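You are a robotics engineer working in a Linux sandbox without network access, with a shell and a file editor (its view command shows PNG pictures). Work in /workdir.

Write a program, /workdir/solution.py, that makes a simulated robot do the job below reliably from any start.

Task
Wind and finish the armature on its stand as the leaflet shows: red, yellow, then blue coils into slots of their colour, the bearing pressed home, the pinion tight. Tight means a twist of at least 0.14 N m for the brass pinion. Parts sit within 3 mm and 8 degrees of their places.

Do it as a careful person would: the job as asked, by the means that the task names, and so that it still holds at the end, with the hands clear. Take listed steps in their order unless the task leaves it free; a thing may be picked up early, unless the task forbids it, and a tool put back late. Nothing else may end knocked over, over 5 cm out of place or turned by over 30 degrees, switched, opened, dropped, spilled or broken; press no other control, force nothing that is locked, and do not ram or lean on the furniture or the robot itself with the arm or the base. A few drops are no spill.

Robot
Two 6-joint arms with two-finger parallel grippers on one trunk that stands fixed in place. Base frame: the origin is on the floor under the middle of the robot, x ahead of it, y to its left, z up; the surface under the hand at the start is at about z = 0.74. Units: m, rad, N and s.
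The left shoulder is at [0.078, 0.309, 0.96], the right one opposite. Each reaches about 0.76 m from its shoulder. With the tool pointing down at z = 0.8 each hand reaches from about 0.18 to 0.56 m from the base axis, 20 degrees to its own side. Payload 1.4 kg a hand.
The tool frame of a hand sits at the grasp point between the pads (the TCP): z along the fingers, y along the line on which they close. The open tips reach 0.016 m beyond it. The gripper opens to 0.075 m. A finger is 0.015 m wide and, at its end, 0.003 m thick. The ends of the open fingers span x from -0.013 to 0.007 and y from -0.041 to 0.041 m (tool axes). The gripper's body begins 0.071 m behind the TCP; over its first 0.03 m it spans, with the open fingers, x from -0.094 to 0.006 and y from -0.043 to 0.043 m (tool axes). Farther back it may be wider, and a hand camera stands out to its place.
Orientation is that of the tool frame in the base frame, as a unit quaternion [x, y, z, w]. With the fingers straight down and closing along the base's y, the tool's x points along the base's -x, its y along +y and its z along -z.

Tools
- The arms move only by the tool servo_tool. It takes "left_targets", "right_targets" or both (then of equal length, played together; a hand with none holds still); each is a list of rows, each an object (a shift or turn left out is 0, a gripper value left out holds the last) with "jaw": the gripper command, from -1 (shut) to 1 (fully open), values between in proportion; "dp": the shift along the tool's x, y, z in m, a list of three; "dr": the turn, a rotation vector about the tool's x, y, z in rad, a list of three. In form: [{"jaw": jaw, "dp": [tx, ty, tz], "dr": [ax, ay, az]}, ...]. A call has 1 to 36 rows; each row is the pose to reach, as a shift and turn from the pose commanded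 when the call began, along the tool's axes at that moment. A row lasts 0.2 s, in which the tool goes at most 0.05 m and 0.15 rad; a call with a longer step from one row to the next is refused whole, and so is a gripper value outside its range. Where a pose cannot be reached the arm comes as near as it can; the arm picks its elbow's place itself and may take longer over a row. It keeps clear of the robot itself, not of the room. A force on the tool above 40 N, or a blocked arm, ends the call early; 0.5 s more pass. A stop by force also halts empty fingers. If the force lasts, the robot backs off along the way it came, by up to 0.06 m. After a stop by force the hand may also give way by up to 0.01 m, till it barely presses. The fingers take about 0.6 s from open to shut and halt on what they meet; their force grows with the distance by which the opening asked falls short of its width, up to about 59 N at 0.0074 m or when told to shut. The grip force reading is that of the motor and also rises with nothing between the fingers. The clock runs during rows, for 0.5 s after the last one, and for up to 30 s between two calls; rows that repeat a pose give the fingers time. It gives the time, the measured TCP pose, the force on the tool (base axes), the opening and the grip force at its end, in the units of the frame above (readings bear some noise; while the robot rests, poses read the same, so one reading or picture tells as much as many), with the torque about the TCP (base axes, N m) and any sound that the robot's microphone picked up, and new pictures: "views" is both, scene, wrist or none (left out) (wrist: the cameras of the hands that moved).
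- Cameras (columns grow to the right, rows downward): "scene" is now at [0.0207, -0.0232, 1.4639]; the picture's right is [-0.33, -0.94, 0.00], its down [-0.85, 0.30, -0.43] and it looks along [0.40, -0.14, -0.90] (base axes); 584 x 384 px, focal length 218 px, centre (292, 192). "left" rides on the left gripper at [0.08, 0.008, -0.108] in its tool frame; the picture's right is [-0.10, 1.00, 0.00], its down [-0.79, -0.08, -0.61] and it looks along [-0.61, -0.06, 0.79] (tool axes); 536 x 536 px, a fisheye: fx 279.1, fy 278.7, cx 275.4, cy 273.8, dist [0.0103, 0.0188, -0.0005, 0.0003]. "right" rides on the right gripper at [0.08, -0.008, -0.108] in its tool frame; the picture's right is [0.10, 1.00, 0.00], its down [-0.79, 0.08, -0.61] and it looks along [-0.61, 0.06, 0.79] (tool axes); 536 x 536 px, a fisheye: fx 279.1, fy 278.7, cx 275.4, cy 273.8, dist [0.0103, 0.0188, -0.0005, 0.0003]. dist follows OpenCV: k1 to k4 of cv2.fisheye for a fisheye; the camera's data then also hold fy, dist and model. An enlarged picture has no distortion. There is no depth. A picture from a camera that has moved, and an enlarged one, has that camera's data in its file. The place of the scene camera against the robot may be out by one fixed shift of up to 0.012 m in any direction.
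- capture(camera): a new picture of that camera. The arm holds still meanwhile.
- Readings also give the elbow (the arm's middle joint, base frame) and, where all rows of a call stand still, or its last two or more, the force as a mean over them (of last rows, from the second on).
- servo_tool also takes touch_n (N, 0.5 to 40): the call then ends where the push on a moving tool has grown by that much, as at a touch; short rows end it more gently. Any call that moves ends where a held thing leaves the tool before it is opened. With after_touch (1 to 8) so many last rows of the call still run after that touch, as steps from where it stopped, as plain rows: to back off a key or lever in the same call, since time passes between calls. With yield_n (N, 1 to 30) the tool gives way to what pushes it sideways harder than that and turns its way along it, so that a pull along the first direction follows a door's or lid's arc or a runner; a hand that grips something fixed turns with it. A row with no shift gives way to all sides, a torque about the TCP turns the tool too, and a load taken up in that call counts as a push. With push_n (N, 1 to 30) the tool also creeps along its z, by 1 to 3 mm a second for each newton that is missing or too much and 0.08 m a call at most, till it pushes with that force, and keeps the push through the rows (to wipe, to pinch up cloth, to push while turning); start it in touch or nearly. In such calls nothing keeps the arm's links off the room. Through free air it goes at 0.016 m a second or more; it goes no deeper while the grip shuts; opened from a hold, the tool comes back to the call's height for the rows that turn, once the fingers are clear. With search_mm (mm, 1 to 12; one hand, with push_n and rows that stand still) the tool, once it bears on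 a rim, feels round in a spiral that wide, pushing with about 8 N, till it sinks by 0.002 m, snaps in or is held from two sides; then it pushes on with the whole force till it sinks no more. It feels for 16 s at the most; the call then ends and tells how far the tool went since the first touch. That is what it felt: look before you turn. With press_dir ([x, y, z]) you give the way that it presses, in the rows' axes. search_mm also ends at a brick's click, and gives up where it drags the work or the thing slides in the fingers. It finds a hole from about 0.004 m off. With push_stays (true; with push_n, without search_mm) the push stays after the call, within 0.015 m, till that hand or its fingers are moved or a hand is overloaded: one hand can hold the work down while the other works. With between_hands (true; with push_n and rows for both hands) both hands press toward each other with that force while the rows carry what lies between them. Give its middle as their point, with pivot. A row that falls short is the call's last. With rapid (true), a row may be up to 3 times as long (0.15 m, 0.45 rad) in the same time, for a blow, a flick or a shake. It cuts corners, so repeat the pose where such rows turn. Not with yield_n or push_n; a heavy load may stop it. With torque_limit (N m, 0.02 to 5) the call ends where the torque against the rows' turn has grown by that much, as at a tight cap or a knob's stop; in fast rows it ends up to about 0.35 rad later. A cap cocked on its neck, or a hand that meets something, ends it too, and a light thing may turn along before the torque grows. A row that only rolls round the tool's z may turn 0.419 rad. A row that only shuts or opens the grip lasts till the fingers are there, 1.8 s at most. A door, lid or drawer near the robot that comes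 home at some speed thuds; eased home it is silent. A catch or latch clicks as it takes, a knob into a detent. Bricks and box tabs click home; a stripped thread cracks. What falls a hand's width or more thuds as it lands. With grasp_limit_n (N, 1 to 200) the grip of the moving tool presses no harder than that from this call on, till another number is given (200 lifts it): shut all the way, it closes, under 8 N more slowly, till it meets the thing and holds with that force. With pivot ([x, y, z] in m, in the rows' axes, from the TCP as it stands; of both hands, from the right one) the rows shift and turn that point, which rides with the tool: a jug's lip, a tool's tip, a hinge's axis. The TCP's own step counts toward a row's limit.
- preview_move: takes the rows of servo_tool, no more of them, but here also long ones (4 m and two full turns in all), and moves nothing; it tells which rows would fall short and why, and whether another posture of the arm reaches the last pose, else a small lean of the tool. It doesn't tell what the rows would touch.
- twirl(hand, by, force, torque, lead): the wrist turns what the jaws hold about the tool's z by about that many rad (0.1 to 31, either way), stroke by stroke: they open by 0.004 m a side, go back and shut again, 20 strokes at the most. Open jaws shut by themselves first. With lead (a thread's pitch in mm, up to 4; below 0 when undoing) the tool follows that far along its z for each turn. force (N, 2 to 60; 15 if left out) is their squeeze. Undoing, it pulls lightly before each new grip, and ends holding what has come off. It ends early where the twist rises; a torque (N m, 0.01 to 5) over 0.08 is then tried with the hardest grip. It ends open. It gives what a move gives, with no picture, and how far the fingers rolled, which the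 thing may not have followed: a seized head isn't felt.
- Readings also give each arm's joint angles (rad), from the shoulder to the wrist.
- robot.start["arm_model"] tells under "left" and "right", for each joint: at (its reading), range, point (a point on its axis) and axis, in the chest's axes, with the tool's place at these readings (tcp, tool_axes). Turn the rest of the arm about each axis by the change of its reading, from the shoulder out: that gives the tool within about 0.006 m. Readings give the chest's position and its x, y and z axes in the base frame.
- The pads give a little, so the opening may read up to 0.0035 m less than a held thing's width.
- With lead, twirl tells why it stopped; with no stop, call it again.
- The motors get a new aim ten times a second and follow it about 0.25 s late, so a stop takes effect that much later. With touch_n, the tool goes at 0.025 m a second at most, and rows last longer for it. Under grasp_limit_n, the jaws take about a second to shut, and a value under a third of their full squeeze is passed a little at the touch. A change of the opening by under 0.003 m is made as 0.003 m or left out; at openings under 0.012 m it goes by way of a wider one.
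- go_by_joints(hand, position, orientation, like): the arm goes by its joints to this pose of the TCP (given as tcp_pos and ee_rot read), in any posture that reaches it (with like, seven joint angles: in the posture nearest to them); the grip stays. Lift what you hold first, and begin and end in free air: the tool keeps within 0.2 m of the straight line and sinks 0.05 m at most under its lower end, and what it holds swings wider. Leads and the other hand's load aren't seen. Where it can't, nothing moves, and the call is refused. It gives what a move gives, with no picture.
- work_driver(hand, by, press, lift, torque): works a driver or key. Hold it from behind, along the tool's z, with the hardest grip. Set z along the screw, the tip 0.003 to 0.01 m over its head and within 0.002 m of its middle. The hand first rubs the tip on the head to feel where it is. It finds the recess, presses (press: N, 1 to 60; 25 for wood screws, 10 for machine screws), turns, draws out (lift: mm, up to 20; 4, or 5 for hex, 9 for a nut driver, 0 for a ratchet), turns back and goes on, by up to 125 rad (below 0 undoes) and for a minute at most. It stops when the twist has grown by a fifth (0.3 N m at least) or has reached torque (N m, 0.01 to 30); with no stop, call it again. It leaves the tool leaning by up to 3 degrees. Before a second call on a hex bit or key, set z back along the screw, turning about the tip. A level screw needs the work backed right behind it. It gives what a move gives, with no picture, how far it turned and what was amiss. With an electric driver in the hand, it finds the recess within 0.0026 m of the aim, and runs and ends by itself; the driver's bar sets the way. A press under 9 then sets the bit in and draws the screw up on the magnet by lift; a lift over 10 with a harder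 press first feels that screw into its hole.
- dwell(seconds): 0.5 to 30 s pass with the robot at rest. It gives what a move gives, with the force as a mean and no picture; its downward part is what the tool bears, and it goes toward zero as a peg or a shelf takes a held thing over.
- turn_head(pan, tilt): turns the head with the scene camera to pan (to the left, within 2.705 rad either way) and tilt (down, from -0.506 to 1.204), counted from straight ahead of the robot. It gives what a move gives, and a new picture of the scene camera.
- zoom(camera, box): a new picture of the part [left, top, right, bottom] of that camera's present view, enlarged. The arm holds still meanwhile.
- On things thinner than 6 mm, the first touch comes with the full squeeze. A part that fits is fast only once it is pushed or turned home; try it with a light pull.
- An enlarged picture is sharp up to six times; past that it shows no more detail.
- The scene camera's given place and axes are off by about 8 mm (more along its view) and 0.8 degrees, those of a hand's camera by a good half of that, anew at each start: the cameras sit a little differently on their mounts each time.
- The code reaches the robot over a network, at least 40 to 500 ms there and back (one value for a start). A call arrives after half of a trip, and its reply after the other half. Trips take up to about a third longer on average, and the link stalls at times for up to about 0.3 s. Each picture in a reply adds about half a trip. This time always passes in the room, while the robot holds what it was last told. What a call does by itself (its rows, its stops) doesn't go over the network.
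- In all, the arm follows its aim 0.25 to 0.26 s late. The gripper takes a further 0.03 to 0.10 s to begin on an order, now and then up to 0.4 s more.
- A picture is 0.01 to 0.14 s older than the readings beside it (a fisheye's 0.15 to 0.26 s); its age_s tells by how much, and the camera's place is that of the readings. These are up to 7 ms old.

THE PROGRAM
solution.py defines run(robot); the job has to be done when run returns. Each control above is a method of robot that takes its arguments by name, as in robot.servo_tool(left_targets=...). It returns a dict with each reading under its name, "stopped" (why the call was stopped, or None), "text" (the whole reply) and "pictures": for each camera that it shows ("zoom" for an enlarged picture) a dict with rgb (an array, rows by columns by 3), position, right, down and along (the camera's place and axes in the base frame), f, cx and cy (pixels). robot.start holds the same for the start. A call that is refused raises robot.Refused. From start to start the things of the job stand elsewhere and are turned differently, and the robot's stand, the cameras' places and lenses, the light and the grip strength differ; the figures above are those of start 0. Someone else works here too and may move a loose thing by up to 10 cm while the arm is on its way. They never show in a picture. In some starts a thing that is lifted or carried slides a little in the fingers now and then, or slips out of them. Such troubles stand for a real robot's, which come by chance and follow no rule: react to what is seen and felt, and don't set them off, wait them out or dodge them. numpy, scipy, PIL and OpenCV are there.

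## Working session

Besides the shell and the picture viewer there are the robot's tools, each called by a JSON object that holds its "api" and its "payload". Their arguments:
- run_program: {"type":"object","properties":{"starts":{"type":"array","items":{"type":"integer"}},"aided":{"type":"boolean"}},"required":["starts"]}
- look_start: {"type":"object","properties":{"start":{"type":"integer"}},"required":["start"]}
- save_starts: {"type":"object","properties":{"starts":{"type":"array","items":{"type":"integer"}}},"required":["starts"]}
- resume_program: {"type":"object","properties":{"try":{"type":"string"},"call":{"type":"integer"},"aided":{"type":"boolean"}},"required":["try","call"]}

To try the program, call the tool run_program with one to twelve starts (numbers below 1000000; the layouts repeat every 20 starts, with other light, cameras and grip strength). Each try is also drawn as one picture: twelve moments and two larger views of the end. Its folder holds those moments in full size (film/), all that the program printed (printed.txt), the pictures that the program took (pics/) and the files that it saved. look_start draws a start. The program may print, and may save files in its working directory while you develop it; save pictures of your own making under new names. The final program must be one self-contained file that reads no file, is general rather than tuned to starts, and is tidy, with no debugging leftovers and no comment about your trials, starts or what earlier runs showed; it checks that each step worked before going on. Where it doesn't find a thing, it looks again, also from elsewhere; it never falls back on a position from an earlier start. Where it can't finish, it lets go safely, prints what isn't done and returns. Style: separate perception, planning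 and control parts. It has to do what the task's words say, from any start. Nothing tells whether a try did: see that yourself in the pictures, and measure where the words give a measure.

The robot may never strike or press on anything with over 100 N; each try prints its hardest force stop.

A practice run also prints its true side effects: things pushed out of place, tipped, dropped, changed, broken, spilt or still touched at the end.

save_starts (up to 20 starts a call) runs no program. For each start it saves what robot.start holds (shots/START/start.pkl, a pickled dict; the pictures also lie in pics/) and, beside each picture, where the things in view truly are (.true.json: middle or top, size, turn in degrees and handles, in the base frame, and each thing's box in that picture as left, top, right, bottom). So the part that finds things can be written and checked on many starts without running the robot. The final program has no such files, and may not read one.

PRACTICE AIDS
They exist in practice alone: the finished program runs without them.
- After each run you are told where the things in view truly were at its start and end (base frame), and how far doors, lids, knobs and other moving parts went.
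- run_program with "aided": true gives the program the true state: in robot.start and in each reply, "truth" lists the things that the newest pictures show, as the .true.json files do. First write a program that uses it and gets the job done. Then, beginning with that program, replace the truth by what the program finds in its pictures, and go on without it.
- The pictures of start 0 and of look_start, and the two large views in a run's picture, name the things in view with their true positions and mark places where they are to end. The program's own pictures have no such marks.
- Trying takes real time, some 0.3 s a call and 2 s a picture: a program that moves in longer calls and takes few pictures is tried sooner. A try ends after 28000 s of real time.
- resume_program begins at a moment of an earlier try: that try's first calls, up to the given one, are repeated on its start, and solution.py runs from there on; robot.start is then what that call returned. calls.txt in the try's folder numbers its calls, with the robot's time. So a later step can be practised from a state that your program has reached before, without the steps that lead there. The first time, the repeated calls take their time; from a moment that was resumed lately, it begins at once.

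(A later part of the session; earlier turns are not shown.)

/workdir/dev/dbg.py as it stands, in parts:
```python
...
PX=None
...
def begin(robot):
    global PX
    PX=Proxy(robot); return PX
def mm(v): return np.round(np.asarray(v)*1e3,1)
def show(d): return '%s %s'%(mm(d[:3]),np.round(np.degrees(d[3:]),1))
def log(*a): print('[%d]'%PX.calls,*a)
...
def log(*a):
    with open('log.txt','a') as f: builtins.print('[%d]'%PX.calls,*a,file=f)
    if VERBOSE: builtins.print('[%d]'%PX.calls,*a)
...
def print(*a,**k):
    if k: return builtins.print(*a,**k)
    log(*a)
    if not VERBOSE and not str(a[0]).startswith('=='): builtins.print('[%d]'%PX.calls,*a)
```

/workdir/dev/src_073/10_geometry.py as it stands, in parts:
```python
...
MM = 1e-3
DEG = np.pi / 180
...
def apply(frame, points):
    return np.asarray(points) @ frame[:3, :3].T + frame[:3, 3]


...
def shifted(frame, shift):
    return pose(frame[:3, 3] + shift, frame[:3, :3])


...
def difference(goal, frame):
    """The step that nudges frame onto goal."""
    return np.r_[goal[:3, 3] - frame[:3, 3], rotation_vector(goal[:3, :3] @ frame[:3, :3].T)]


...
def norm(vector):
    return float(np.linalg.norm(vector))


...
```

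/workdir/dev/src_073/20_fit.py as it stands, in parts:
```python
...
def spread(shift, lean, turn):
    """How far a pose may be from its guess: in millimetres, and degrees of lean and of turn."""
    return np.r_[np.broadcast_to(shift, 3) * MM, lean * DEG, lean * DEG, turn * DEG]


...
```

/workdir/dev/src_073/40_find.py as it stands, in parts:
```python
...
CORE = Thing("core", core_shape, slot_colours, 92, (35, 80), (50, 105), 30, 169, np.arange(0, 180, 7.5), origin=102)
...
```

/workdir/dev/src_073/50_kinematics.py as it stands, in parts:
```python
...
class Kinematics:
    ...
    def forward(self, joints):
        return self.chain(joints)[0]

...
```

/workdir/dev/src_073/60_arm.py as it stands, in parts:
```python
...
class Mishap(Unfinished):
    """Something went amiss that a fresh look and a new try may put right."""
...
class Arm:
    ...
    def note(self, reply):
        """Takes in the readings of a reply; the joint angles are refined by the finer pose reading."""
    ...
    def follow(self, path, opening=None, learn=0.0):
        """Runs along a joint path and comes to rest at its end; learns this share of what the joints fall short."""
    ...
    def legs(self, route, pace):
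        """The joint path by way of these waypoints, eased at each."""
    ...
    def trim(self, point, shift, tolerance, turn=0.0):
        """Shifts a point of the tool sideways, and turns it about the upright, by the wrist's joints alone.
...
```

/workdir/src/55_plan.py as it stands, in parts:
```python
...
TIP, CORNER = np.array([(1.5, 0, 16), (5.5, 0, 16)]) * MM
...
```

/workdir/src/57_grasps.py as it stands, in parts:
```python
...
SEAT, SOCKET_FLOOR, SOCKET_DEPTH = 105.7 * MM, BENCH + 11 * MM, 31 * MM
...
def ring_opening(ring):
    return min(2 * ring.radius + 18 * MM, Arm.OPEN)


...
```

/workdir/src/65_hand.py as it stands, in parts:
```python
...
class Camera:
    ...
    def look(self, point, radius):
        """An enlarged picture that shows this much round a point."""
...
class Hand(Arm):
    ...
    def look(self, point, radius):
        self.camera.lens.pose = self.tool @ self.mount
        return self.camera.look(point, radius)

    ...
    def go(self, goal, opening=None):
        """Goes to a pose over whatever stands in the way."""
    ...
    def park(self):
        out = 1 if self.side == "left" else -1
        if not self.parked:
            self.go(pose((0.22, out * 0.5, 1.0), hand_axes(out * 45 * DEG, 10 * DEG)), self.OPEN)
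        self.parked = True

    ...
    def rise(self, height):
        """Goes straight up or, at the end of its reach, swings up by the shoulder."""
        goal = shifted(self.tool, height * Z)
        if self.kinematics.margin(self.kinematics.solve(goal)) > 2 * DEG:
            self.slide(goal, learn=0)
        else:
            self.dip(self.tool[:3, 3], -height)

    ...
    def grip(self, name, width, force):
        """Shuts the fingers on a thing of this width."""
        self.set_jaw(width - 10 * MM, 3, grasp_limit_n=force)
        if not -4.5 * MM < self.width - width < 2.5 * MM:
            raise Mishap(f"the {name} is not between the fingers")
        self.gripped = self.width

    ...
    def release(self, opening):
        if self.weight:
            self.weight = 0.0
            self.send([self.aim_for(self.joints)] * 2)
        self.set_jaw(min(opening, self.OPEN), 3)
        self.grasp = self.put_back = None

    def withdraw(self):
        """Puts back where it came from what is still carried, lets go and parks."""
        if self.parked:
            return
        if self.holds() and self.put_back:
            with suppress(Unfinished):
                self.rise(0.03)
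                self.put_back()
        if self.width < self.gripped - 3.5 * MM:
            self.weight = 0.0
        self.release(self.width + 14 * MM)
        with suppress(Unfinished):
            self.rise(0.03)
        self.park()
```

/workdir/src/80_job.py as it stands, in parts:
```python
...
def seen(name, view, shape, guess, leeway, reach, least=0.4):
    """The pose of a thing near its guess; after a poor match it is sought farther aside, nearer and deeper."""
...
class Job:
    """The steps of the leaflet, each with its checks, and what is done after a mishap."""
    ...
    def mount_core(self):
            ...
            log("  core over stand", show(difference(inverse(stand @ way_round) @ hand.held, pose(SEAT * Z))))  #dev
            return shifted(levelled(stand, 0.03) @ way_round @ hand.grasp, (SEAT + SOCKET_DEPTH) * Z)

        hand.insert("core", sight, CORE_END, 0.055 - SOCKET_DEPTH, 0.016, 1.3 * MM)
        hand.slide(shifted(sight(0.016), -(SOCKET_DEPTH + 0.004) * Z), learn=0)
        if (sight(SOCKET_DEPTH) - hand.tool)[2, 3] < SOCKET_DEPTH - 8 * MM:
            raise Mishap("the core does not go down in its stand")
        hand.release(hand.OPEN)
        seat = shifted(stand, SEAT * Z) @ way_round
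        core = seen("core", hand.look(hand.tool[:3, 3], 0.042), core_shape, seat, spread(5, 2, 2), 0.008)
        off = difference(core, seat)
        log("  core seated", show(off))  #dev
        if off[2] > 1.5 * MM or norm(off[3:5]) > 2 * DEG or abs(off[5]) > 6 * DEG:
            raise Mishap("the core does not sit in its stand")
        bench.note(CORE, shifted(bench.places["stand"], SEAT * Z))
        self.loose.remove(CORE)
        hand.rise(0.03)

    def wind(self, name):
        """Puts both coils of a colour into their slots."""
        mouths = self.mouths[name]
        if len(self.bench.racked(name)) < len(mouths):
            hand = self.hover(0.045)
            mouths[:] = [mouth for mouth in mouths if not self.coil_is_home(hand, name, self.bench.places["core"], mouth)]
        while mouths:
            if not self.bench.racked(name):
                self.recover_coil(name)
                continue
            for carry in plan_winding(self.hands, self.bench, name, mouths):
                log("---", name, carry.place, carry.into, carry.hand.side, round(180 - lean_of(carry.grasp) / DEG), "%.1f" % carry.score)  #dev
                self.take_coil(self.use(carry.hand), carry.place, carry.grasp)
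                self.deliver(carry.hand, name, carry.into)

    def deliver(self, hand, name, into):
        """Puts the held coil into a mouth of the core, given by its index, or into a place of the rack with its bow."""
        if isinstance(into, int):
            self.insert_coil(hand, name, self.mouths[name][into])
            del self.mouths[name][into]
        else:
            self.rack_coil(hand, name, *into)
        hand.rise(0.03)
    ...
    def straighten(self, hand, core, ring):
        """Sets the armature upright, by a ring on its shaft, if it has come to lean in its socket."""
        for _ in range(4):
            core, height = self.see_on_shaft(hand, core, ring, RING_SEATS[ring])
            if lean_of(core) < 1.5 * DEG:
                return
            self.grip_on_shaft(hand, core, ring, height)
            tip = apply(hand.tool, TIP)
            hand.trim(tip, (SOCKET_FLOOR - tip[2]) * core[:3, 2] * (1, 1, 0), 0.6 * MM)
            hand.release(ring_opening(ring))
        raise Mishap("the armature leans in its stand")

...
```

```bash
cd /workdir && cat > dev/t52.py <<'EOF'
import pickle,sys,numpy as np
np.set_printoptions(precision=0,suppress=True,linewidth=220,formatter={'float':lambda x:'%4.0f'%x})
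f=open('/workdir/runs/%s/moves.pkl'%sys.argv[1],'rb'); a,b=int(sys.argv[2]),int(sys.argv[3])
while True:
    try: call,side,q0,path,q1,leads,w,learn,aim=pickle.load(f)
    except EOFError: break
    if a<=call<=b and side=='right':
        print('%3d n%2d l%.1f w%.0f'%(call,len(path),learn,w),'step',(path[-1]-q0)*1e3,'miss',(path[-1]-q1)*1e3,'L+',leads[1]*1e3,'L-',leads[-1]*1e3)
EOF
python3 dev/t52.py 078_start11 20 135; echo; python3 dev/t52.py 078_start11 445 575
```

```text
 24 n20 l0.3 w0 step [1351  487   21 -671    7  101] miss [   0   11  -22    2   -1   -6] L+ [   8   30   14   27   18   17] L- [ -13  -35  -25  -26  -20  -19]
 27 n 7 l0.3 w0 step [-388  -30 -229  205  -42   28] miss [   3   -4   11  -11   -3    1] L+ [   9   33   11   27   18   15] L- [ -13  -35  -25  -25  -20  -19]
 29 n 7 l0.3 w0 step [  -2  313 -390  187 -116 -444] miss [   2    5  -10    2   -2   -3] L+ [   9   33   11   24   18   15] L- [ -12  -36  -22  -25  -20  -19]
 31 n 5 l0.5 w0 step [  -1   19   72  -93   -5   -6] miss [   0   -1    9   -2   -2    2] L+ [   9   34   11   24   18   15] L- [ -12  -36  -25  -25  -21  -20]
 33 n 5 l0.5 w0 step [  -1   17   57  -71   -3    1] miss [  -0    1   -2    4    4    2] L+ [   9   34   16   24   18   15] L- [ -12  -36  -25  -26  -22  -19]
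 35 n12 l0.0 w5 step [   0  -42 -170  212    0    0] miss [  -1  -19   -1   -1    0   -2] L+ [   9   34   15   24   18   15] L- [ -12  -36  -25  -24  -20  -19]
 36 n11 l0.3 w5 step [ 400 -156  225  -99  193  725] miss [   5  -11   -6    3    6    6] L+ [   9   34   15   24   18   15] L- [ -12  -36  -25  -24  -20  -19]
 39 n 3 l0.5 w5 step [   2   -3  -32   16   -1   -2] miss [  -4   -2  -13    1   -1    3] L+ [  10   34   13   24   20   17] L- [ -12  -39  -25  -23  -20  -19]
 42 n 1 l0.5 w5 step [  -5   -1    1  -15   -2    1] miss [   1   -1    1   -5    0   -1] L+ [   8   34   13   25   20   17] L- [ -12  -40  -30  -23  -20  -17]
 45 n 4 l0.5 w5 step [  -2    8   43  -56    1    1] miss [  -1   -8    8   -2    1   -1] L+ [   8   34   13   25   20   17] L- [ -12  -40  -30  -25  -20  -17]
 48 n 3 l0.2 w5 step [   0    0    0    4   -4    0] miss [  -1    0    0   -3   -0   -2] L+ [   8   30   17   25   20   17] L- [ -12  -40  -30  -26  -20  -17]
 49 n 3 l0.2 w5 step [   0    0    0   -3    0    0] miss [   0   -0    0   -2   -0   -0] L+ [   8   30   17   25   20   17] L- [ -12  -40  -30  -26  -20  -17]
 52 n 5 l0.0 w5 step [   2   12   66  -85    3   -5] miss [   1    3    3   -6   -1    4] L+ [   8   30   17   25   20   17] L- [ -12  -40  -30  -26  -20  -17]
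 57 n 4 l0.0 w5 step [   1   26   45  -68   -2    4] miss [   0    8   -5   -0    1   -6] L+ [   8   30   17   25   20   17] L- [ -12  -40  -30  -26  -20  -17]
 65 n 6 l0.0 w0 step [  -0  -33  -71  103   -0   -0] miss [   0    1    3    1   -0    0] L+ [   8   30   17   25   20   17] L- [ -12  -40  -30  -26  -20  -17]
 66 n21 l0.3 w0 step [-1437 -661  358  394  -97 -456] miss [-1177 -514  243  368  159 -389] L+ [   8   30   17   25   20   17] L- [ -12  -40  -30  -26  -20  -17]
 69 n 7 l0.0 w0 step [   0  -16  -96  113    0    0] miss [  -8  -14    6   25   17  -14] L+ [   8   30   17   25   20   17] L- [ -12  -40  -30  -26  -20  -17]
 70 n19 l0.3 w0 step [-1206 -522  346  285  201 -409] miss [ -34  -20  -51   29    6  -22] L+ [   8   30   17   25   20   17] L- [ -12  -40  -30  -26  -20  -17]
 78 n21 l0.0 w0 step [1413  621 -653 -100   17   82] miss [  -4  -28   30   18   29  -16] L+ [   8   30   14   28   22   17] L- [ -15  -43  -30  -26  -20  -20]
 79 n 7 l0.3 w0 step [  -4  -10  241 -210   29  -16] miss [  -7  -13   19   15   31  -11] L+ [   8   30   14   28   22   17] L- [ -15  -43  -30  -26  -20  -20]
 81 n 6 l0.5 w0 step [   8   36   28  -14   73   -6] miss [ -13  -25   28    1   38   -4] L+ [   8   30   17   28   25   17] L- [ -17  -46  -30  -23  -20  -23]
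 83 n 5 l0.5 w0 step [ -15   -3   74  -66   40   -5] miss [ -11    5   32   -0   17   -4] L+ [   3   25   22   28   30   17] L- [ -17  -46  -30  -23  -20  -25]
 87 n 6 l0.0 w0 step [  -0  -27  -78  105   -0   -0] miss [  -2  -22   34    1    9   -9] L+ [   3   25   27   28   35   17] L- [ -22  -46  -30  -23  -20  -27]
 88 n26 l0.0 w0 step [-1471 -720  482  355  -34 -125] miss [ -34  -23  -48   22   11  -20] L+ [   3   25   27   28   35   17] L- [ -22  -46  -30  -23  -20  -27]
 89 n 2 l0.3 w0 step [ -34  -23  -48   22   11  -20] miss [ -28  -14  -40   19  -10  -17] L+ [   3   25   27   28   35   17] L- [ -22  -46  -30  -23  -20  -27]
 97 n21 l0.0 w0 step [1411  613 -621 -117    7  108] miss [   5  -20   33   13   17  -11] L+ [   3   25   27   31   32   17] L- [ -25  -49  -33  -23  -20  -30]
 98 n 7 l0.3 w0 step [   5   -1  242 -215   17  -11] miss [  -8   -6   11   14   16   -5] L+ [   3   25   27   31   32   17] L- [ -25  -49  -33  -23  -20  -30]
100 n 5 l0.5 w0 step [ -13   16   66  -63    9  -10] miss [  -5  -22   14    5   10   -3] L+ [   1   25   30   31   35   17] L- [ -25  -49  -33  -20  -20  -31]
102 n 4 l0.5 w0 step [  -5    0   59  -64    8   -4] miss [  -2   -1   10    1    8   -0] L+ [   1   20   35   31   40   17] L- [ -28  -49  -33  -17  -20  -33]
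104 n12 l0.0 w5 step [   0  -53 -160  212    0    0] miss [   4  -31   21    7    9   -5] L+ [   1   20   40   31   44   17] L- [ -29  -49  -33  -17  -20  -33]
105 n 1 l0.3 w5 step [   3  -34   54  -11   21   -9] miss [  -1  -34  -11   12   18   -2] L+ [   1   20   40   31   44   17] L- [ -29  -49  -33  -17  -20  -33]
108 n 6 l0.5 w5 step [ -10  -79   39  -54   -8    3] miss [   5  -33    5    8   31  -21] L+ [   0   20   37   31   47   17] L- [ -29  -52  -33  -14  -20  -34]
111 n 3 l0.5 w5 step [   5  -32    3    8   31  -21] miss [  -1  -24   -4    4   15    4] L+ [   0   20   39   31   47   12] L- [ -27  -57  -33  -10  -15  -34]
114 n 2 l0.5 w5 step [  -1  -23   10  -11   15    4] miss [   1  -22    5   -3    8  -12] L+ [   0   20   37   33   52   12] L- [ -27  -62  -33  -10  -15  -32]
117 n 3 l0.5 w5 step [   0  -12   45  -54    8  -13] miss [  -1  -12    2   -3    2   -0] L+ [   0   20   40   33   56    7] L- [ -27  -67  -33  -11  -15  -32]
120 n 1 l0.5 w5 step [  -1  -12    1   -3    3    0] miss [  -2  -11    2    7    3   -1] L+ [   0   20   40   33   57    7] L- [ -27  -72  -33  -13  -15  -32]
123 n 1 l0.5 w5 step [  -1  -11    1    7    3   -2] miss [   0   -6    3    5    3    1] L+ [   0   20   40   33   59    7] L- [ -27  -77  -33  -10  -15  -32]
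126 n 3 l0.2 w5 step [   0    0    0    6    4    0] miss [   1   -0   -0   -2   23   -1] L+ [   0   20   40   35   60    7] L- [ -27  -80  -33  -10  -15  -32]
129 n 2 l0.5 w5 step [  -2   -6    4   -5   23    1] miss [   4    1  -15    5    4   -1] L+ [   0   20   40   35   60    7] L- [ -27  -80  -33  -10  -15  -32]
132 n 2 l0.5 w5 step [   8    0  -14    5    4   -1] miss [   1    0   20   -5    2   -1] L+ [   0   20   35   35   62    7] L- [ -25  -80  -33   -7  -15  -32]
135 n 2 l0.5 w5 step [  -0   -0   22   -6    2   -2] miss [  -0   -1   -6    1   -2    1] L+ [   1   20   35   33   63    7] L- [ -25  -80  -28   -7  -15  -32]

446 n 9 l0.0 w0 step [   0  -22 -129  151    0    0] miss [   7    8  -16   11   -2   -0] L+ [  10    9   29   30   64    1] L- [ -55  -71   -2   -8   -6  -51]
447 n15 l0.0 w0 step [-856 -362  385   -3   10   47] miss [   4   -4  -35   12  -22  -11] L+ [  10    9   29   30   64    1] L- [ -55  -71   -2   -8   -6  -51]
448 n19 l0.3 w0 step [   4  269  370 -666  -22  -11] miss [ -26  -31  -16   12    4    1] L+ [  10    9   29   30   64    1] L- [ -55  -71   -2   -8   -6  -51]
450 n 6 l0.5 w0 step [ -30   32   26  -94    3   -3] miss [ -13  -29  -16    9  -25   -6] L+ [  10    6   26   30   64    1] L- [ -55  -71   -2   -5   -5  -51]
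452 n 3 l0.5 w0 step [  -5   10   -4  -42  -22    1] miss [  -4   -0   -5  -31  -14   -8] L+ [  10    1   21   30   64    1] L- [ -60  -71   -2   -1   -5  -51]
453 n 1 l0.8 w0 step [   0   -7    0    0    0    0] miss [ -12   -5   -0   -2  -21   -5] L+ [  10    1   21   30   64    1] L- [ -62  -71   -5   -6  -10  -51]
454 n 1 l0.8 w0 step [   0   -5    0    0    0    0] miss [ -11   -4   -0   -2  -21   -4] L+ [  10    1   21   30   64    1] L- [ -62  -75   -5   -6  -10  -51]
456 n 7 l0.0 w0 step [  -0  -99  -28  127   -0   -0] miss [ -13  -21  -19   24  -15  -12] L+ [  10    1   21   30   64    1] L- [ -62  -78   -5   -6  -10  -51]
458 n11 l0.0 w0 step [-184 -328  225  151  117  525] miss [-147 -310  186  150   78  439] L+ [  10    1   21   30   64    1] L- [ -62  -78   -5   -6  -10  -51]
461 n 8 l0.0 w0 step [  -0  -94  -38  133   -0   -0] miss [  19   42  -18   -6  -18   17] L+ [  10    1   21   30   64    1] L- [ -62  -78   -5   -6  -10  -51]
462 n14 l0.3 w0 step [-555 -254 -539  915 -157 -292] miss [  28   40  -13   -4  -13   39] L+ [  10    1   21   30   64    1] L- [ -62  -78   -5   -6  -10  -51]
466 n14 l0.3 w0 step [ 501  648  113 -915   19  221] miss [  15   30   -1  -27  -41   24] L+ [  10    1   21   29   64    1] L- [ -59  -75   -8   -6  -13  -48]
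468 n 7 l0.5 w0 step [  11   72   51 -121  -42   20] miss [  10   28    1  -18  -13   18] L+ [  13    4   21   29   61    4] L- [ -59  -75   -8   -9  -13  -48]
470 n 5 l0.5 w0 step [   9   59    8  -56  -13   16] miss [   3   24   -2  -11  -10   11] L+ [  18    9   22   29   61    9] L- [ -59  -75   -8  -14  -18  -48]
471 n 3 l0.8 w0 step [   0   21    0    0    0    0] miss [   8   20    0   -0  -10    5] L+ [  19   14   21   29   61   14] L- [ -59  -75   -8  -19  -23  -48]
472 n 3 l0.8 w0 step [   0   20    0    0    0    0] miss [   9   19    0    0   -5    6] L+ [  19   22   21   29   61   14] L- [ -59  -75   -8  -19  -23  -48]
473 n 3 l0.8 w0 step [   0   19    0    0    0    0] miss [  13   17    1    3   -0    5] L+ [  19   30   21   29   61   14] L- [ -59  -75   -8  -19  -23  -48]
477 n 6 l0.0 w0 step [  -0  -75  -28  103   -0   -0] miss [  14   31  -12   -5   -9   12] L+ [  19   38   21   29   61   14] L- [ -59  -75   -8  -19  -23  -48]
478 n14 l0.3 w0 step [-417 -554 -171  928  -80 -130] miss [  23   34  -21    4   -6   29] L+ [  19   38   21   29   61   14] L- [ -59  -75   -8  -19  -23  -48]
482 n13 l0.3 w0 step [ 492  642  104 -906   26  211] miss [   9  -11    9  -16  -38    8] L+ [  19   38   21   30   61   14] L- [ -56  -72  -11  -19  -24  -45]
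484 n 6 l0.5 w0 step [   3   30   59 -107  -40    3] miss [   1   -1   -2   -4   -4    3] L+ [  22   35   23   30   58   16] L- [ -56  -72  -11  -22  -24  -45]
486 n 3 l0.5 w0 step [   1   31    6  -45   -4    3] miss [   5   -2    3  -12   -1    3] L+ [  22   34   22   30   58   18] L- [ -56  -72  -11  -24  -26  -45]
488 n 6 l0.0 w0 step [  -0  -77  -25  101   -0   -0] miss [   7   28  -12   -4   -7    4] L+ [  22   34   24   30   58   19] L- [ -56  -72  -11  -29  -27  -45]
490 n24 l0.0 w0 step [ 988  -45 -581  641  -15   14] miss [   1    6  -19  -14   -2   -4] L+ [  22   34   24   30   58   19] L- [ -56  -72  -11  -29  -27  -45]
491 n 1 l0.3 w0 step [   1    6  -19  -14   -2   -4] miss [   4    4  -15   -2   -2   28] L+ [  22   34   24   30   58   19] L- [ -56  -72  -11  -29  -27  -45]
494 n 3 l0.5 w0 step [  -3   15   11  -38  -13    1] miss [  14    1  -16    7   -4    2] L+ [  22   35   24   30   58   19] L- [ -56  -72  -14  -30  -27  -42]
497 n 2 l0.5 w0 step [  20    1  -16    9    5   20] miss [  -2    2  -15   -9  -35    1] L+ [  22   35   19   30   58   19] L- [ -51  -72  -14  -26  -29  -42]
500 n 4 l0.5 w0 step [ -16    5  -21   -4  -51   -1] miss [  18   -5   -4    3   -2   -0] L+ [  21   35   19   26   53   20] L- [ -51  -72  -19  -26  -29  -42]
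503 n 3 l0.5 w0 step [  32   -9    2   -3   23   26] miss [  -3   35  -13    4  -31    0] L+ [  21   33   19   26   53   20] L- [ -46  -72  -21  -25  -30  -42]
506 n 3 l0.5 w0 step [  -7   37  -12    1  -35    5] miss [  13   -1  -10    1    2   -2] L+ [  20   33   14   26   48   20] L- [ -46  -67  -21  -23  -30  -42]
509 n 2 l0.5 w0 step [  19   -4   -9    2   11   17] miss [  -4   30   -6   -3  -26   -2] L+ [  20   33   14   26   48   19] L- [ -41  -67  -26  -23  -29  -42]
512 n 3 l0.5 w0 step [ -11   35  -10   -2  -26   -1] miss [  17    5   -4    6    3   -1] L+ [  18   33   14   25   43   18] L- [ -41  -62  -29  -23  -29  -42]
515 n 2 l0.5 w0 step [  24    3   -4    7   12   21] miss [  -4   -0    1   -2  -21    7] L+ [  18   35   14   25   43   18] L- [ -36  -62  -31  -23  -27  -42]
518 n 4 l0.0 w0 step [   0   20    0    0    0    0] miss [   0    6   -2    2   -1    0] L+ [  16   35   14   23   38   21] L- [ -36  -62  -30  -23  -27  -42]
521 n 1 l0.0 w0 step [   0    5    0    0    0    0] miss [   1    5    0   -0   -0    0] L+ [  16   35   14   23   38   21] L- [ -36  -62  -30  -23  -27  -42]
524 n 2 l0.0 w0 step [   0  -12    0    0    0    0] miss [  -0   26    1   -1   -0    0] L+ [  16   35   14   23   38   21] L- [ -36  -62  -30  -23  -27  -42]
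527 n 3 l0.5 w0 step [  -8   26   -0   -2  -26    1] miss [  17    6   -1    6    3    0] L+ [  16   35   14   23   38   21] L- [ -36  -62  -30  -23  -27  -42]
530 n 2 l0.5 w0 step [  23    4   -0    6   10   21] miss [  -4    5    0    5  -15    2] L+ [  16   38   14   23   38   21] L- [ -31  -62  -30  -23  -26  -42]
533 n 3 l0.2 w0 step [   0    0    0    3    5    0] miss [  -1    1   -1   -7   -1   -0] L+ [  13   40   14   26   33   22] L- [ -31  -62  -30  -23  -26  -42]
534 n 3 l0.2 w0 step [   0    0    0   -8    0    0] miss [   1    0    0    2   -0    0] L+ [  13   40   14   26   33   22] L- [ -31  -62  -30  -23  -26  -42]
535 n 3 l0.2 w0 step [   0    0    0    3    0    0] miss [  -0   -0    0   -1   -2   -0] L+ [  13   40   14   26   33   22] L- [ -31  -62  -30  -23  -26  -42]
536 n 3 l0.2 w0 step [   0    0    0    0   -3    0] miss [  -0   -0   -0   -0  -11   -0] L+ [  13   40   14   26   33   22] L- [ -31  -62  -30  -23  -26  -42]
537 n 3 l0.2 w0 step [   0    0    0    0  -11    0] miss [   0    0   -1    1   -9   -0] L+ [  13   40   14   26   33   22] L- [ -31  -62  -30  -23  -26  -42]
538 n 3 l0.2 w0 step [   0    0    0   -2  -10    0] miss [  -0    1   -0    4  -10   -0] L+ [  13   40   14   26   33   22] L- [ -31  -62  -30  -23  -26  -42]
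539 n 3 l0.2 w0 step [   0    0    0    4   -9    0] miss [   2    0   -0   -1   -6    0] L+ [  13   40   14   26   33   22] L- [ -31  -62  -30  -23  -26  -42]
540 n 3 l0.2 w0 step [   0    0    0    0  -10    0] miss [   0    0    0   -0   -8    0] L+ [  13   40   14   26   33   22] L- [ -31  -62  -30  -23  -26  -42]
543 n 3 l0.2 w0 step [   0    0    0    0   -7    0] miss [   0    0    0    0  -11   -0] L+ [  13   40   14   26   33   22] L- [ -31  -62  -30  -23  -26  -42]
544 n 3 l0.2 w0 step [   0    0    0    0  -11    0] miss [  -0    1   -0   -0  -11   -0] L+ [  13   40   14   26   33   22] L- [ -31  -62  -30  -23  -26  -42]
545 n 3 l0.2 w0 step [   0    0    0    0  -10    0] miss [  -0    0    0    0  -10   -0] L+ [  13   40   14   26   33   22] L- [ -31  -62  -30  -23  -26  -42]
546 n 3 l0.2 w0 step [   0    0    0    0   -9    0] miss [  -0    0    0   -0  -11    0] L+ [  13   40   14   26   33   22] L- [ -31  -62  -30  -23  -26  -42]
547 n 3 l0.2 w0 step [   0    0    0    0  -11    0] miss [   0    0   -0    0  -12    0] L+ [  13   40   14   26   33   22] L- [ -31  -62  -30  -23  -26  -42]
548 n 3 l0.2 w0 step [   0    0    0    0  -13    0] miss [   1   -0   -0   -0   -8    2] L+ [  13   40   14   26   33   22] L- [ -31  -62  -30  -23  -26  -42]
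549 n 3 l0.2 w0 step [   0    0    0    0  -11    0] miss [   0    0    0    0   -9   -0] L+ [  13   40   14   26   33   22] L- [ -31  -62  -30  -23  -26  -42]
550 n 3 l0.2 w0 step [   0    0    0    0   -9    0] miss [   0    1   -0    0   -9    0] L+ [  13   40   14   26   33   22] L- [ -31  -62  -30  -23  -26  -42]
553 n 3 l0.2 w0 step [   0    0    0   -2   -9    0] miss [  -0    0    0   -0   -8    0] L+ [  13   40   14   26   33   22] L- [ -31  -62  -30  -23  -26  -42]
554 n 3 l0.2 w0 step [   0    0    0    0   -7    0] miss [   0   -0   -0    2  -11   -0] L+ [  13   40   14   26   33   22] L- [ -31  -62  -30  -23  -26  -42]
555 n 3 l0.2 w0 step [   0    0    0    1  -11    0] miss [   0    0    1   -8   -9   -0] L+ [  13   40   14   26   33   22] L- [ -31  -62  -30  -23  -26  -42]
556 n 3 l0.2 w0 step [   0    0    0   -7   -9    0] miss [  -1    0    0   -2  -13   -0] L+ [  13   40   14   26   33   22] L- [ -31  -62  -30  -23  -26  -42]
557 n 3 l0.2 w0 step [   0    0    0   -1  -11    0] miss [   1    0   -0   -2  -12    0] L+ [  13   40   14   26   33   22] L- [ -31  -62  -30  -23  -26  -42]
558 n 3 l0.2 w0 step [   0    0    0   -2  -14    0] miss [   1    1   -1    4    2    0] L+ [  13   40   14   26   33   22] L- [ -31  -62  -30  -23  -26  -42]
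559 n 3 l0.2 w0 step [   0    0    0    4    0    0] miss [   1    1    0   -0    0    0] L+ [  13   40   14   26   33   22] L- [ -31  -62  -30  -23  -26  -42]
560 n 3 l0.2 w0 step [   0    0    0    0   -3    0] miss [   0   -1   -0   -0  -10   -0] L+ [  13   40   14   26   33   22] L- [ -31  -62  -30  -23  -26  -42]
563 n 2 l0.5 w0 step [  -6   12   -3    4  -23    2] miss [  12   -5   -2   -3   -0   -1] L+ [  13   40   14   26   33   22] L- [ -31  -62  -30  -23  -26  -42]
566 n 2 l0.5 w0 step [  18   -5   -3   -1    8   17] miss [  -2   30   -2   -0  -11   -1] L+ [  13   38   14   24   33   22] L- [ -26  -62  -31  -23  -26  -42]
569 n 3 l0.5 w0 step [  -8   33   -4   -1  -15   -3] miss [  11   -1   -0   -2    6   23] L+ [  12   38   14   24   28   21] L- [ -26  -57  -32  -23  -26  -42]
572 n 2 l0.5 w0 step [  15   -4    1   -1    5   14] miss [  -0   21    1   -1   -8    2] L+ [  12   38   14   24   28   21] L- [ -21  -57  -33  -23  -23  -37]
575 n 2 l0.5 w0 step [  -3   24   -2   -0   -8    0] miss [   7    8   -2   -0    3   -0] L+ [  12   38   14   24   24   22] L- [ -21  -52  -33  -23  -23  -37]
```

```bash
cd /workdir && awk '/^\[(65|66|67)\]/{p=1} /^\[68\]/{p=0} p' runs/078_start11/replies.txt | grep -v "^left_" | cut -c1-400; grep -l STOPPED runs/0[4-7]*/log.txt | while read f; do echo "$f $(grep STOPPED $f | sed 's/ *\[[0-9]*\] STOPPED stopped in row [0-9]*//' | cut -c1-62 | paste -sd'|')"; done
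```

```text
[65] servo_tool {'right_targets': 9}
clock: 110.2
right_tcp_pos: [0.4536, -0.0931, 0.8861]
right_ee_rot: [-0.076, 0.985, 0.046, 0.146]
right_force: [-0.1, 0.1, -0.5]
right_torque: [0.02, -0.01, 0.12]
right_width: 0.0749
right_finger_force: 0.2
right_joint angles: [0.464, 0.583, 0.0, 1.438, 0.815, 1.595, 0.305]
right_elbow: [0.2081, -0.226, 1.1811]
right joints allow a turn about the tool's z of: [1.745, -2.443]
chest position: [-0.0001, 0.0001, 0.9601]
chest axes: [[1.0, 0.0, 0.0], [0.0, 1.0, 0.0], [0.0, 0.0, 1.0]]
head pan, tilt: [-0.201, 0.799]
[66] servo_tool {'right_targets': 24}
clock: 113.2
right_tcp_pos: [0.4524, -0.1698, 0.9195]
right_ee_rot: [-0.001, 0.981, 0.145, 0.126]
right_force: [-3.2, 2.2, -0.3]
right_torque: [-0.33, 0.08, 0.06]
right_width: 0.0749
right_finger_force: 0.0
right_joint angles: [0.204, 0.435, 0.0, 1.553, 0.84, 1.339, 0.239]
right_elbow: [0.1879, -0.2741, 1.199]
right joints allow a turn about the tool's z of: [1.745, -2.443]
chest position: [-0.0001, 0.0002, 0.9601]
chest axes: [[1.0, -0.0002, -0.0001], [0.0002, 1.0, -0.0002], [0.0001, 0.0002, 1.0]]
head pan, tilt: [-0.201, 0.799]
stops so far: 1, the hardest at 40 N
stopped in row 11 (right hand): the force on the tool passed its limit at 40 N (the readings are from after the stop); the commanded pose is now the measured one
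[67] servo_tool {'right_targets': 2}
clock: 114.5
right_tcp_pos: [0.449, -0.1571, 0.9175]
right_ee_rot: [-0.01, 0.98, 0.159, 0.118]
right_force: [-6.8, -0.2, -0.6]
right_mean force: [-6.25, -0.32, -0.2]
right_torque: [-0.08, 0.01, 0.03]
right_width: 0.0749
right_finger_force: 0.1
right_joint angles: [0.225, 0.443, 0.0, 1.553, 0.836, 1.314, 0.244]
right_elbow: [0.19, -0.2701, 1.198]
right joints allow a turn about the tool's z of: [1.745, -2.443]
chest position: [-0.0001, 0.0001, 0.9601]
chest axes: [[1.0, 0.0, 0.0], [0.0, 1.0, 0.0], [0.0, 0.0, 1.0]]
head pan, tilt: [-0.201, 0.799]
stops so far: 1, the hardest at 40 N
runs/059_start74/log.txt [35] (right hand): the held thing left the tool; the commanded
runs/060_start50/log.txt [487] (right hand): the held thing left the tool; the commande
runs/062_start50/log.txt [531] (right hand): the held thing left the tool; the commande
runs/064_start7/log.txt [331] (right hand): the held thing left the tool; the commande
runs/067_start4020/log.txt [442] (right hand): the held thing left the tool; the commande
runs/069_start22/log.txt [311] (right hand): the arm was blocked (hand on something out
runs/074_start211/log.txt [482] (right hand): the held thing left the tool; the commande
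runs/078_start11/log.txt [66] (right hand): the force on the tool passed its limit at 4|[458] (right hand): the held thing left the tool; the commande
```

```bash
cd /workdir && cat > dev/t53.py <<'EOF'
import pickle,sys,numpy as np
np.set_printoptions(precision=0,suppress=True,linewidth=220,formatter={'float':lambda x:'%4.0f'%x})
for run,c in (('059_start74',35),('060_start50',487),('062_start50',531),('064_start7',331),('067_start4020',442),('069_start22',311),('074_start211',482)):
    f=open('/workdir/runs/%s/moves.pkl'%run,'rb'); M=[]
    while True:
        try: m=pickle.load(f)
        except EOFError: break
        if m[1]=='right': M.append(m)
    k=[i for i,m in enumerate(M) if m[0]>=c][0]
    print('==',run)
    for call,side,q0,path,q1,leads,w,learn,aim in M[k-1:k+5]+M[-1:]:
        print('%3d n%2d l%.1f w%.0f'%(call,len(path),learn,w),'step',(path[-1]-q0)*1e3,'miss',(path[-1]-q1)*1e3,'mid',(leads[1]+leads[-1])*500)
EOF
python3 dev/t53.py; grep -h "STOPPED" runs/069_start22/log.txt; grep -rl "go_by_joints" runs/*/calls.txt | head
```

```text
== 059_start74
 33 n 4 l0.5 w0 step [  -1   20   42  -58    0    1] miss [  -2    2   -3    3   -1    1] mid [  -2   -3   -6    2   -1   -2]
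 35 n12 l0.0 w5 step [   0  -32 -184  216    0    0] miss [  -0   51    5   21    0   -0] mid [  -2   -3   -7    2   -1   -2]
 38 n 9 l0.0 w0 step [   0   21 -155  134    0    0] miss [  -0    1    2   -6   -0   -0] mid [  -2   -3   -7    2   -1   -2]
 39 n19 l0.3 w0 step [-978 -810  912   38   89  329] miss [   3    1    6   -9    0    5] mid [  -2   -3   -7    2   -1   -2]
 52 n18 l0.0 w0 step [ 977  887 -941  -24  -61 -193] miss [  -2   -1    1    6    2    4] mid [  -2   -2   -6    1   -1   -1]
 53 n 6 l0.3 w0 step [  -2  -16  206 -184    2    4] miss [   1   -0   -2    0    1    2] mid [  -2   -2   -6    1   -1   -1]
733 n35 l0.3 w0 step [-1394 -752  953 -218  124 1013] miss [   5    2   -6    7   -3    4] mid [  -1   -0  -10    4   -0   -2]
== 060_start50
485 n 3 l0.5 w0 step [  -2   30   10  -33    0    1] miss [   0    5  -12    7    0    1] mid [  -2   -6    1   -4   -3   -0]
487 n 6 l0.0 w0 step [   0  -69  -27   97    0    0] miss [  -2   -4    3   -1    0   -0] mid [  -2   -4   -2   -2   -3   -0]
490 n 6 l0.0 w0 step [   0  -60  -40  101    0    0] miss [   1    1    0   -1    0   -1] mid [  -2   -4   -2   -2   -3   -0]
491 n13 l0.3 w0 step [-539 -534  -61  770  -16 -109] miss [  -2   12   -1    4    3   -7] mid [  -2   -4   -2   -2   -3   -0]
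492 n 7 l0.3 w0 step [ 463  138   44  -81   24  113] miss [  -1    0    7   -1    3   -2] mid [  -3   -3   -2   -2   -2   -1]
495 n 8 l0.3 w0 step [ 555 -206  218   -6    3   -2] miss [   1   -5    2   11    1    1] mid [  -3   -3   -1   -2   -2   -2]
513 n28 l0.3 w0 step [-864 -915  500   48 -415  978] miss [   3    9    2   -9    3    2] mid [  -3   -4   -2    0   -2   -3]
== 062_start50
529 n 6 l0.0 w0 step [  -0  -63  -28   91   -0   -0] miss [   2  -14    4   -5   -0    0] mid [  -0  -10   11   -6  -11   -4]
531 n16 l0.0 w0 step [-355 -207 -354  548   13    2] miss [-352  -72   -5   66   15    6] mid [  -0  -10   11   -6  -11   -4]
534 n 7 l0.0 w0 step [  -0   -1 -118  119   -0   -0] miss [   0    3  -11   -1   -0   -0] mid [  -0  -10   11   -6  -11   -4]
535 n25 l0.3 w0 step [-1730 -552  509  197  -23 -114] miss [   2   12  -24   -1   14    3] mid [  -0  -10   11   -6  -11   -4]
539 n20 l0.3 w0 step [1373  580 -540 -142   35  123] miss [  -6    9   -6   14    9   -1] mid [   0   -8   10   -6   -9   -3]
544 n 5 l0.3 w0 step [ 163 -157  205  144    9   -1] miss [   1   -2  -13    2    9    1] mid [  -1   -7    9   -5   -8   -3]
675 n38 l0.3 w0 step [-1412 -599  772 -238  136 1241] miss [  -0   14   -7    1    3    6] mid [  -1   -3   -2    2   -3   -5]
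== 064_start7
329 n 3 l0.0 w0 step [   0   14    0    0    0    0] miss [  -0   10    3    2   -3   -0] mid [  -2   -3   -3   -2   -2   -2]
331 n12 l0.0 w0 step [  -0 -131  -17  148    0   -0] miss [   1  -26   -7   45   -1    2] mid [  -2   -3   -3   -2   -2   -2]
334 n 6 l0.0 w0 step [  -0  -57  -25   82    0   -0] miss [   0    4   -1    7   -0    0] mid [  -2   -3   -3   -2   -2   -2]
336 n44 l0.0 w0 step [-2050 -864  339  304 -598 1333] miss [  -2   10   -5    2    4    1] mid [  -2   -3   -3   -2   -2   -2]
337 n 1 l0.3 w0 step [  -2   10   -5    2    4    1] miss [  -0    1   -4    0    3    1] mid [  -2   -3   -3   -2   -2   -2]
355 n20 l0.0 w0 step [1354  533 -484 -141   22  107] miss [  -3   -6    7    4   -4   -3] mid [  -2   -3   -3   -2   -1   -2]
432 n 1 l0.3 w0 step [   1    9  -10    4    3    3] miss [   1   -1   -9    5    2    2] mid [  -3   -4   -1   -5   -1   -2]
== 067_start4020
440 n 7 l0.0 w0 step [   0  -91  -29  120    0    0] miss [   1   -1    3   -7    0   -0] mid [   0   -7   -2   -3    0    1]
442 n21 l0.0 w0 step [ 623  134 -894  750   -4    9] miss [ 621  314 -663  352   -4    9] mid [   0   -7   -2   -3    0    1]
445 n 7 l0.0 w0 step [   0  -32  -86  118    0    0] miss [  -2    8   -6    4   -0   -2] mid [   0   -7   -2   -3    0    1]
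446 n11 l0.3 w0 step [-740 -195 -121  507  -16 -107] miss [   3   11   -5    1    5    1] mid [   0   -7   -2   -3    0    1]
449 n20 l0.3 w0 step [1365  673 -633 -121   26  116] miss [  -4   -3    2    5   -5   -0] mid [   1   -5   -3   -3    1    1]
454 n12 l0.3 w0 step [-576 -566  712   34   -5   -0] miss [   2    3    5   -7    2   -1] mid [  -0   -5   -2   -2    0    1]
591 n36 l0.3 w0 step [-1395 -719  923 -241  145 1099] miss [  -0    8    4    3    0    2] mid [  -2   -5   -4   -0   -1   -2]
== 069_start22
310 n 6 l0.0 w0 step [   0  -35  -58   92   -0   -0] miss [ 562 -496  603   13  456 -244] mid [  -1   -2   -6   -2   -1    1]
311 n23 l0.0 w0 step [ -16 -1431 1253  487  441 -320] miss [  -4 -1483 1368  440  577 -391] mid [  -1   -2   -6   -2   -1    1]
311 n23 l0.0 w0 step [ -16 -1431 1253  487  441 -320] miss [  -4 -1483 1368  440  577 -391] mid [  -1   -2   -6   -2   -1    1]
== 074_start211
480 n 1 l0.8 w0 step [   0   -4    0    0    0    0] miss [   0   -1    0   -1    0   -0] mid [  -2   -8   -4   -3   -0   -2]
482 n 6 l0.0 w0 step [   0  -51  -31   83    0    0] miss [  -1    2    6   -1   -0   -1] mid [  -2   -9   -4   -3   -0   -2]
485 n 6 l0.0 w0 step [   0  -41  -49   90    0    0] miss [  -2    2   -2    3   -1   -0] mid [  -2   -9   -4   -3   -0   -2]
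486 n16 l0.3 w0 step [-609 -840  485  533  -24 -147] miss [  -2   11    5    1    0   -1] mid [  -2   -9   -4   -3   -0   -2]
489 n21 l0.3 w0 step [1411  552 -479 -145   27  155] miss [  -4    3    2    7   -2   -2] mid [  -2   -7   -3   -3   -0   -2]
494 n17 l0.3 w0 step [-886  337 -608  405   -2   -2] miss [   4   -9   -0   -7    4   10] mid [  -2   -7   -2   -2   -1   -2]
650 n37 l0.3 w0 step [-1447 -593  761 -216  138 1140] miss [  -4   12   -2    3   -3    2] mid [  -1   -5   -6    1   -0   -1]
[311]    [311] STOPPED stopped in row 2 (right hand): the arm was blocked (hand on something outside); the commanded pose is now the measured one
```

```bash
cd /workdir && python3 - <<'EOF'
p='src/80_job.py'; s=open(p).read()
old=s[s.index("        seat = shifted(stand, SEAT * Z) @ way_round\n"):s.index("    def wind(self, name):")]
s=s.replace(old,'''        bench.note(CORE, shifted(bench.places["stand"], SEAT * Z))
        self.check_core(hand, shifted(stand, SEAT * Z) @ way_round)
        self.loose.remove(CORE)
        hand.rise(0.03)

    def check_core(self, hand, seat):
        """Makes sure that the core is down in its socket, and sets it upright if it leans there."""
        see = lambda: seen("core", hand.look(hand.tool[:3, 3], 0.042), core_shape, seat, spread(5, 2, 2), 0.008)
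        for _ in range(4):
            off = difference(see(), seat)
            log("  core seated", show(off))  #dev
            if off[2] > 1.5 * MM or abs(off[5]) > 6 * DEG:
                break
            if norm(off[3:5]) < 2 * DEG:
                return
            hand.grip("core", 60 * MM, 15)
            self.set_upright(hand, see(), hand.OPEN)
        raise Mishap("the core does not sit in its stand")

    def set_upright(self, hand, core, opening):
        """Takes the lean out of the armature that the fingers hold in its socket, and lets go."""
        tip = apply(hand.tool, TIP)
        hand.trim(tip, (SOCKET_FLOOR - tip[2]) * core[:3, 2] * (1, 1, 0), 0.6 * MM)
        hand.release(opening)

''')
old='''            tip = apply(hand.tool, TIP)
            hand.trim(tip, (SOCKET_FLOOR - tip[2]) * core[:3, 2] * (1, 1, 0), 0.6 * MM)
            hand.release(ring_opening(ring))
'''
assert s.count(old)==1
s=s.replace(old,'            self.set_upright(hand, core, ring_opening(ring))\n')
open(p,'w').write(s)
p='src/65_hand.py'; s=open(p).read()
old='''        with suppress(Unfinished):
            self.rise(0.03)
        self.park()'''
assert s.count(old)==1
s=s.replace(old,old.replace('0.03','0.08'))
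open(p,'w').write(s)
EOF
cat src/50_kinematics.py | head -40
cat > dev/e49.py <<'EOF'
VERBOSE=True
def probe(h,tag):
    out=[]
    base=h.joints.copy()
    for d in (1,-1):
        goal=base+d*0.08*np.array([1,-1,1,1,1,1]); h.follow(h.legs([goal],0.02)); out.append(goal-h.joints)
    h.follow(h.legs([base],0.02))
    print(tag,'mean miss',mm(np.mean(out,0)))
def run(robot):
    job=Job(begin(robot)); h=job.right
    h.park(); probe(h,'fresh')
    for k in range(2):
        r=PX.servo_tool(right_targets=[{'dp':[0.012,-0.01,0.008],'dr':[0.03,0.02,-0.03]}]*3); h.note(r)
        probe(h,'offset')
        frame=h.as_read.forward(h.aim); t0=h.reply['clock']
        kw=dict(hand='right',position=frame[:3,3].tolist(),orientation=Rotation.from_matrix(frame[:3,:3]).as_quat().tolist())
        if k: kw['like']=h.reply['right_joint angles']
        try:
            r=PX.go_by_joints(**kw); h.note(r); print(r['text'][-500:], r['clock']-t0, mm(h.aim-h.joints))
        except robot.Refused as e: print('refused',e)
        probe(h,'resynced')
    frame=h.as_read.forward(h.aim)
    r=PX.go_by_joints(hand='right',position=frame[:3,3].tolist(),orientation=Rotation.from_matrix(frame[:3,:3]).as_quat().tolist(),like=h.reply['right_joint angles']); h.note(r)
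    probe(h,'null')
EOF
./build.sh dev/e49.py
```

```text
# ======================================================================================
# Planning: the arm's kinematics
# ======================================================================================

JOINTS = [0, 1, 3, 4, 5, 6]


class Kinematics:
    """One arm's six joints, from the model that the robot gives at the start."""

    def __init__(self, start, side):
        model, chest = start["arm_model"][side], np.array(start["chest position"])
        self.home = np.array(model["at"])[JOINTS]
        self.low, self.high = np.array(model["range"])[JOINTS].T
        self.points = np.array(model["point"])[JOINTS] + chest
        self.axes = unit(np.array(model["axis"])[JOINTS])
        self.crosses = [np.cross(np.eye(3), axis) for axis in self.axes]
        self.tool = pose(model["tcp"] + chest, Rotation.from_matrix(np.transpose(model["tool_axes"])).as_matrix())

    def corrected(self, errors):
        """The same arm with errors in its six joint readings and in the place of its base."""
        other = copy.copy(self)
        other.home, other.points, other.tool = self.home - errors[:6], self.points + errors[6:], shifted(self.tool, errors[6:])
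        return other

    def chain(self, joints):
        """The tool's pose and its Jacobian."""
        link, axes, points = np.eye(4), [], []
        for axis, cross, point, angle in zip(self.axes, self.crosses, self.points, joints - self.home):
            axes.append(link[:3, :3] @ axis)
            points.append(apply(link, point))
            turn = np.eye(3) + np.sin(angle) * cross + (1 - np.cos(angle)) * cross @ cross
            link = link @ pose(point - turn @ point, turn)
        tool = link @ self.tool
        return tool, np.vstack([np.cross(axes, tool[:3, 3] - np.array(points)).T, np.transpose(axes)])

    def forward(self, joints):
        return self.chain(joints)[0]

    def bearing(self, point):
```

{"api": "run_program", "payload": {"starts": [11]}}

```text
start 11: the program ran to its end; ended at 57 s after 24 calls; force stops 0; side effects: none; picture: runs/079_start11/film.png
truly, at the start (base frame, m): unwound core middle [0.53, -0.26, 0.828], turned -70.0 degrees; red sleeved coil middle [0.495, 0.038, 0.768], turned 0.0 degrees; red sleeved coil middle [0.495, 0.08, 0.768], turned 0.0 degrees; yellow sleeved coil middle [0.495, 0.122, 0.772], turned 0.0 degrees; yellow sleeved coil middle [0.495, 0.164, 0.772], turned 0.0 degrees; blue sleeved coil middle [0.495, 0.206, 0.776], turned 0.0 degrees; blue sleeved coil middle [0.495, 0.248, 0.776], turned 0.0 degrees; binding band middle [0.574, -0.359, 0.746], turned -66.0 degrees; shaft collar middle [0.449, -0.243, 0.744], turned -119.0 degrees; cooling fan middle [0.381, -0.338, 0.745], turned -123.0 degrees; ball bearing middle [0.368, -0.421, 0.744], turned -119.0 degrees; brass pinion middle [0.549, -0.46, 0.749], turned -84.0 degrees
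truly, at the end (base frame, m): unwound core middle [0.53, -0.26, 0.828], turned -70.0 degrees; red sleeved coil middle [0.495, 0.038, 0.768], turned 0.0 degrees; red sleeved coil middle [0.495, 0.08, 0.768], turned 0.0 degrees; yellow sleeved coil middle [0.495, 0.122, 0.772], turned 0.0 degrees; yellow sleeved coil middle [0.495, 0.164, 0.772], turned 0.0 degrees; blue sleeved coil middle [0.495, 0.206, 0.776], turned 0.0 degrees; blue sleeved coil middle [0.495, 0.248, 0.776], turned 0.0 degrees; binding band middle [0.574, -0.359, 0.746], turned -66.0 degrees; shaft collar middle [0.449, -0.243, 0.744], turned -119.0 degrees; cooling fan middle [0.381, -0.338, 0.745], turned -123.0 degrees; ball bearing middle [0.368, -0.421, 0.744], turned -119.0 degrees; brass pinion middle [0.549, -0.46, 0.749], turned -84.0 degrees
[4] fresh mean miss [-0.6 -1.2  2.6  0.8 -1.1 -2.2]
[8] offset mean miss [ 25.7  22.3 -55.9  22.9 -32.5  51.7]
[9] 752, 1.299, 1.587, -0.445]
left_elbow: [0.1069, 0.323, 1.2219]
right_tcp_pos: [0.2046, -0.5029, 0.9937]
right_ee_rot: [0.37, 0.925, -0.059, 0.066]
right_force: [-3.5, 2.4, -2.7]
right_torque: [-0.09, 0.02, 0.06]
right_width: 0.075
right_finger_force: 0.1
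right_joint angles: [-0.902, -0.08, 0.0, 1.833, 1.216, 1.607, -0.145]
right_elbow: [0.0591, -0.2991, 1.2229]
chest position: [-0.0001, 0.0001, 0.9601]
chest axes: [[1.0, 0.0, 0.0], [0.0, 1.0, 0.0], [0.0, 0.0, 1.0]]
head pan, tilt: [-0.12, 0.972] 1.2000000000000028 [  4.4  14.1 -23.1  17.  -19.4  15.8]
[12] resynced mean miss [ 3.2  1.   3.2 -1.1 -0.4  1.1]
[16] offset mean miss [ 25.8  22.1 -55.1  24.1 -31.4  54.8]
[17] .752, 1.299, 1.587, -0.445]
left_elbow: [0.1069, 0.323, 1.2219]
right_tcp_pos: [0.1886, -0.504, 0.9859]
right_ee_rot: [0.361, 0.928, -0.077, 0.049]
right_force: [-3.7, 2.8, -3.2]
right_torque: [-0.13, 0.01, 0.04]
right_width: 0.075
right_finger_force: 0.1
right_joint angles: [-0.92, -0.108, 0.0, 1.894, 1.192, 1.651, -0.183]
right_elbow: [0.0549, -0.2931, 1.222]
chest position: [-0.0001, 0.0001, 0.9601]
chest axes: [[1.0, 0.0, 0.0], [0.0, 1.0, 0.0], [0.0, 0.0, 1.0]]
head pan, tilt: [-0.12, 0.972] 1.2000000000000028 [  6.1  18.4 -20.4  20.  -19.4  17.3]
[20] resynced mean miss [ -5.3   7.3 -10.4   7.1  -1.2  -4.6]
[24] null mean miss [ 2.6  1.4  2.4 -1.  -0.5  3. ]
```

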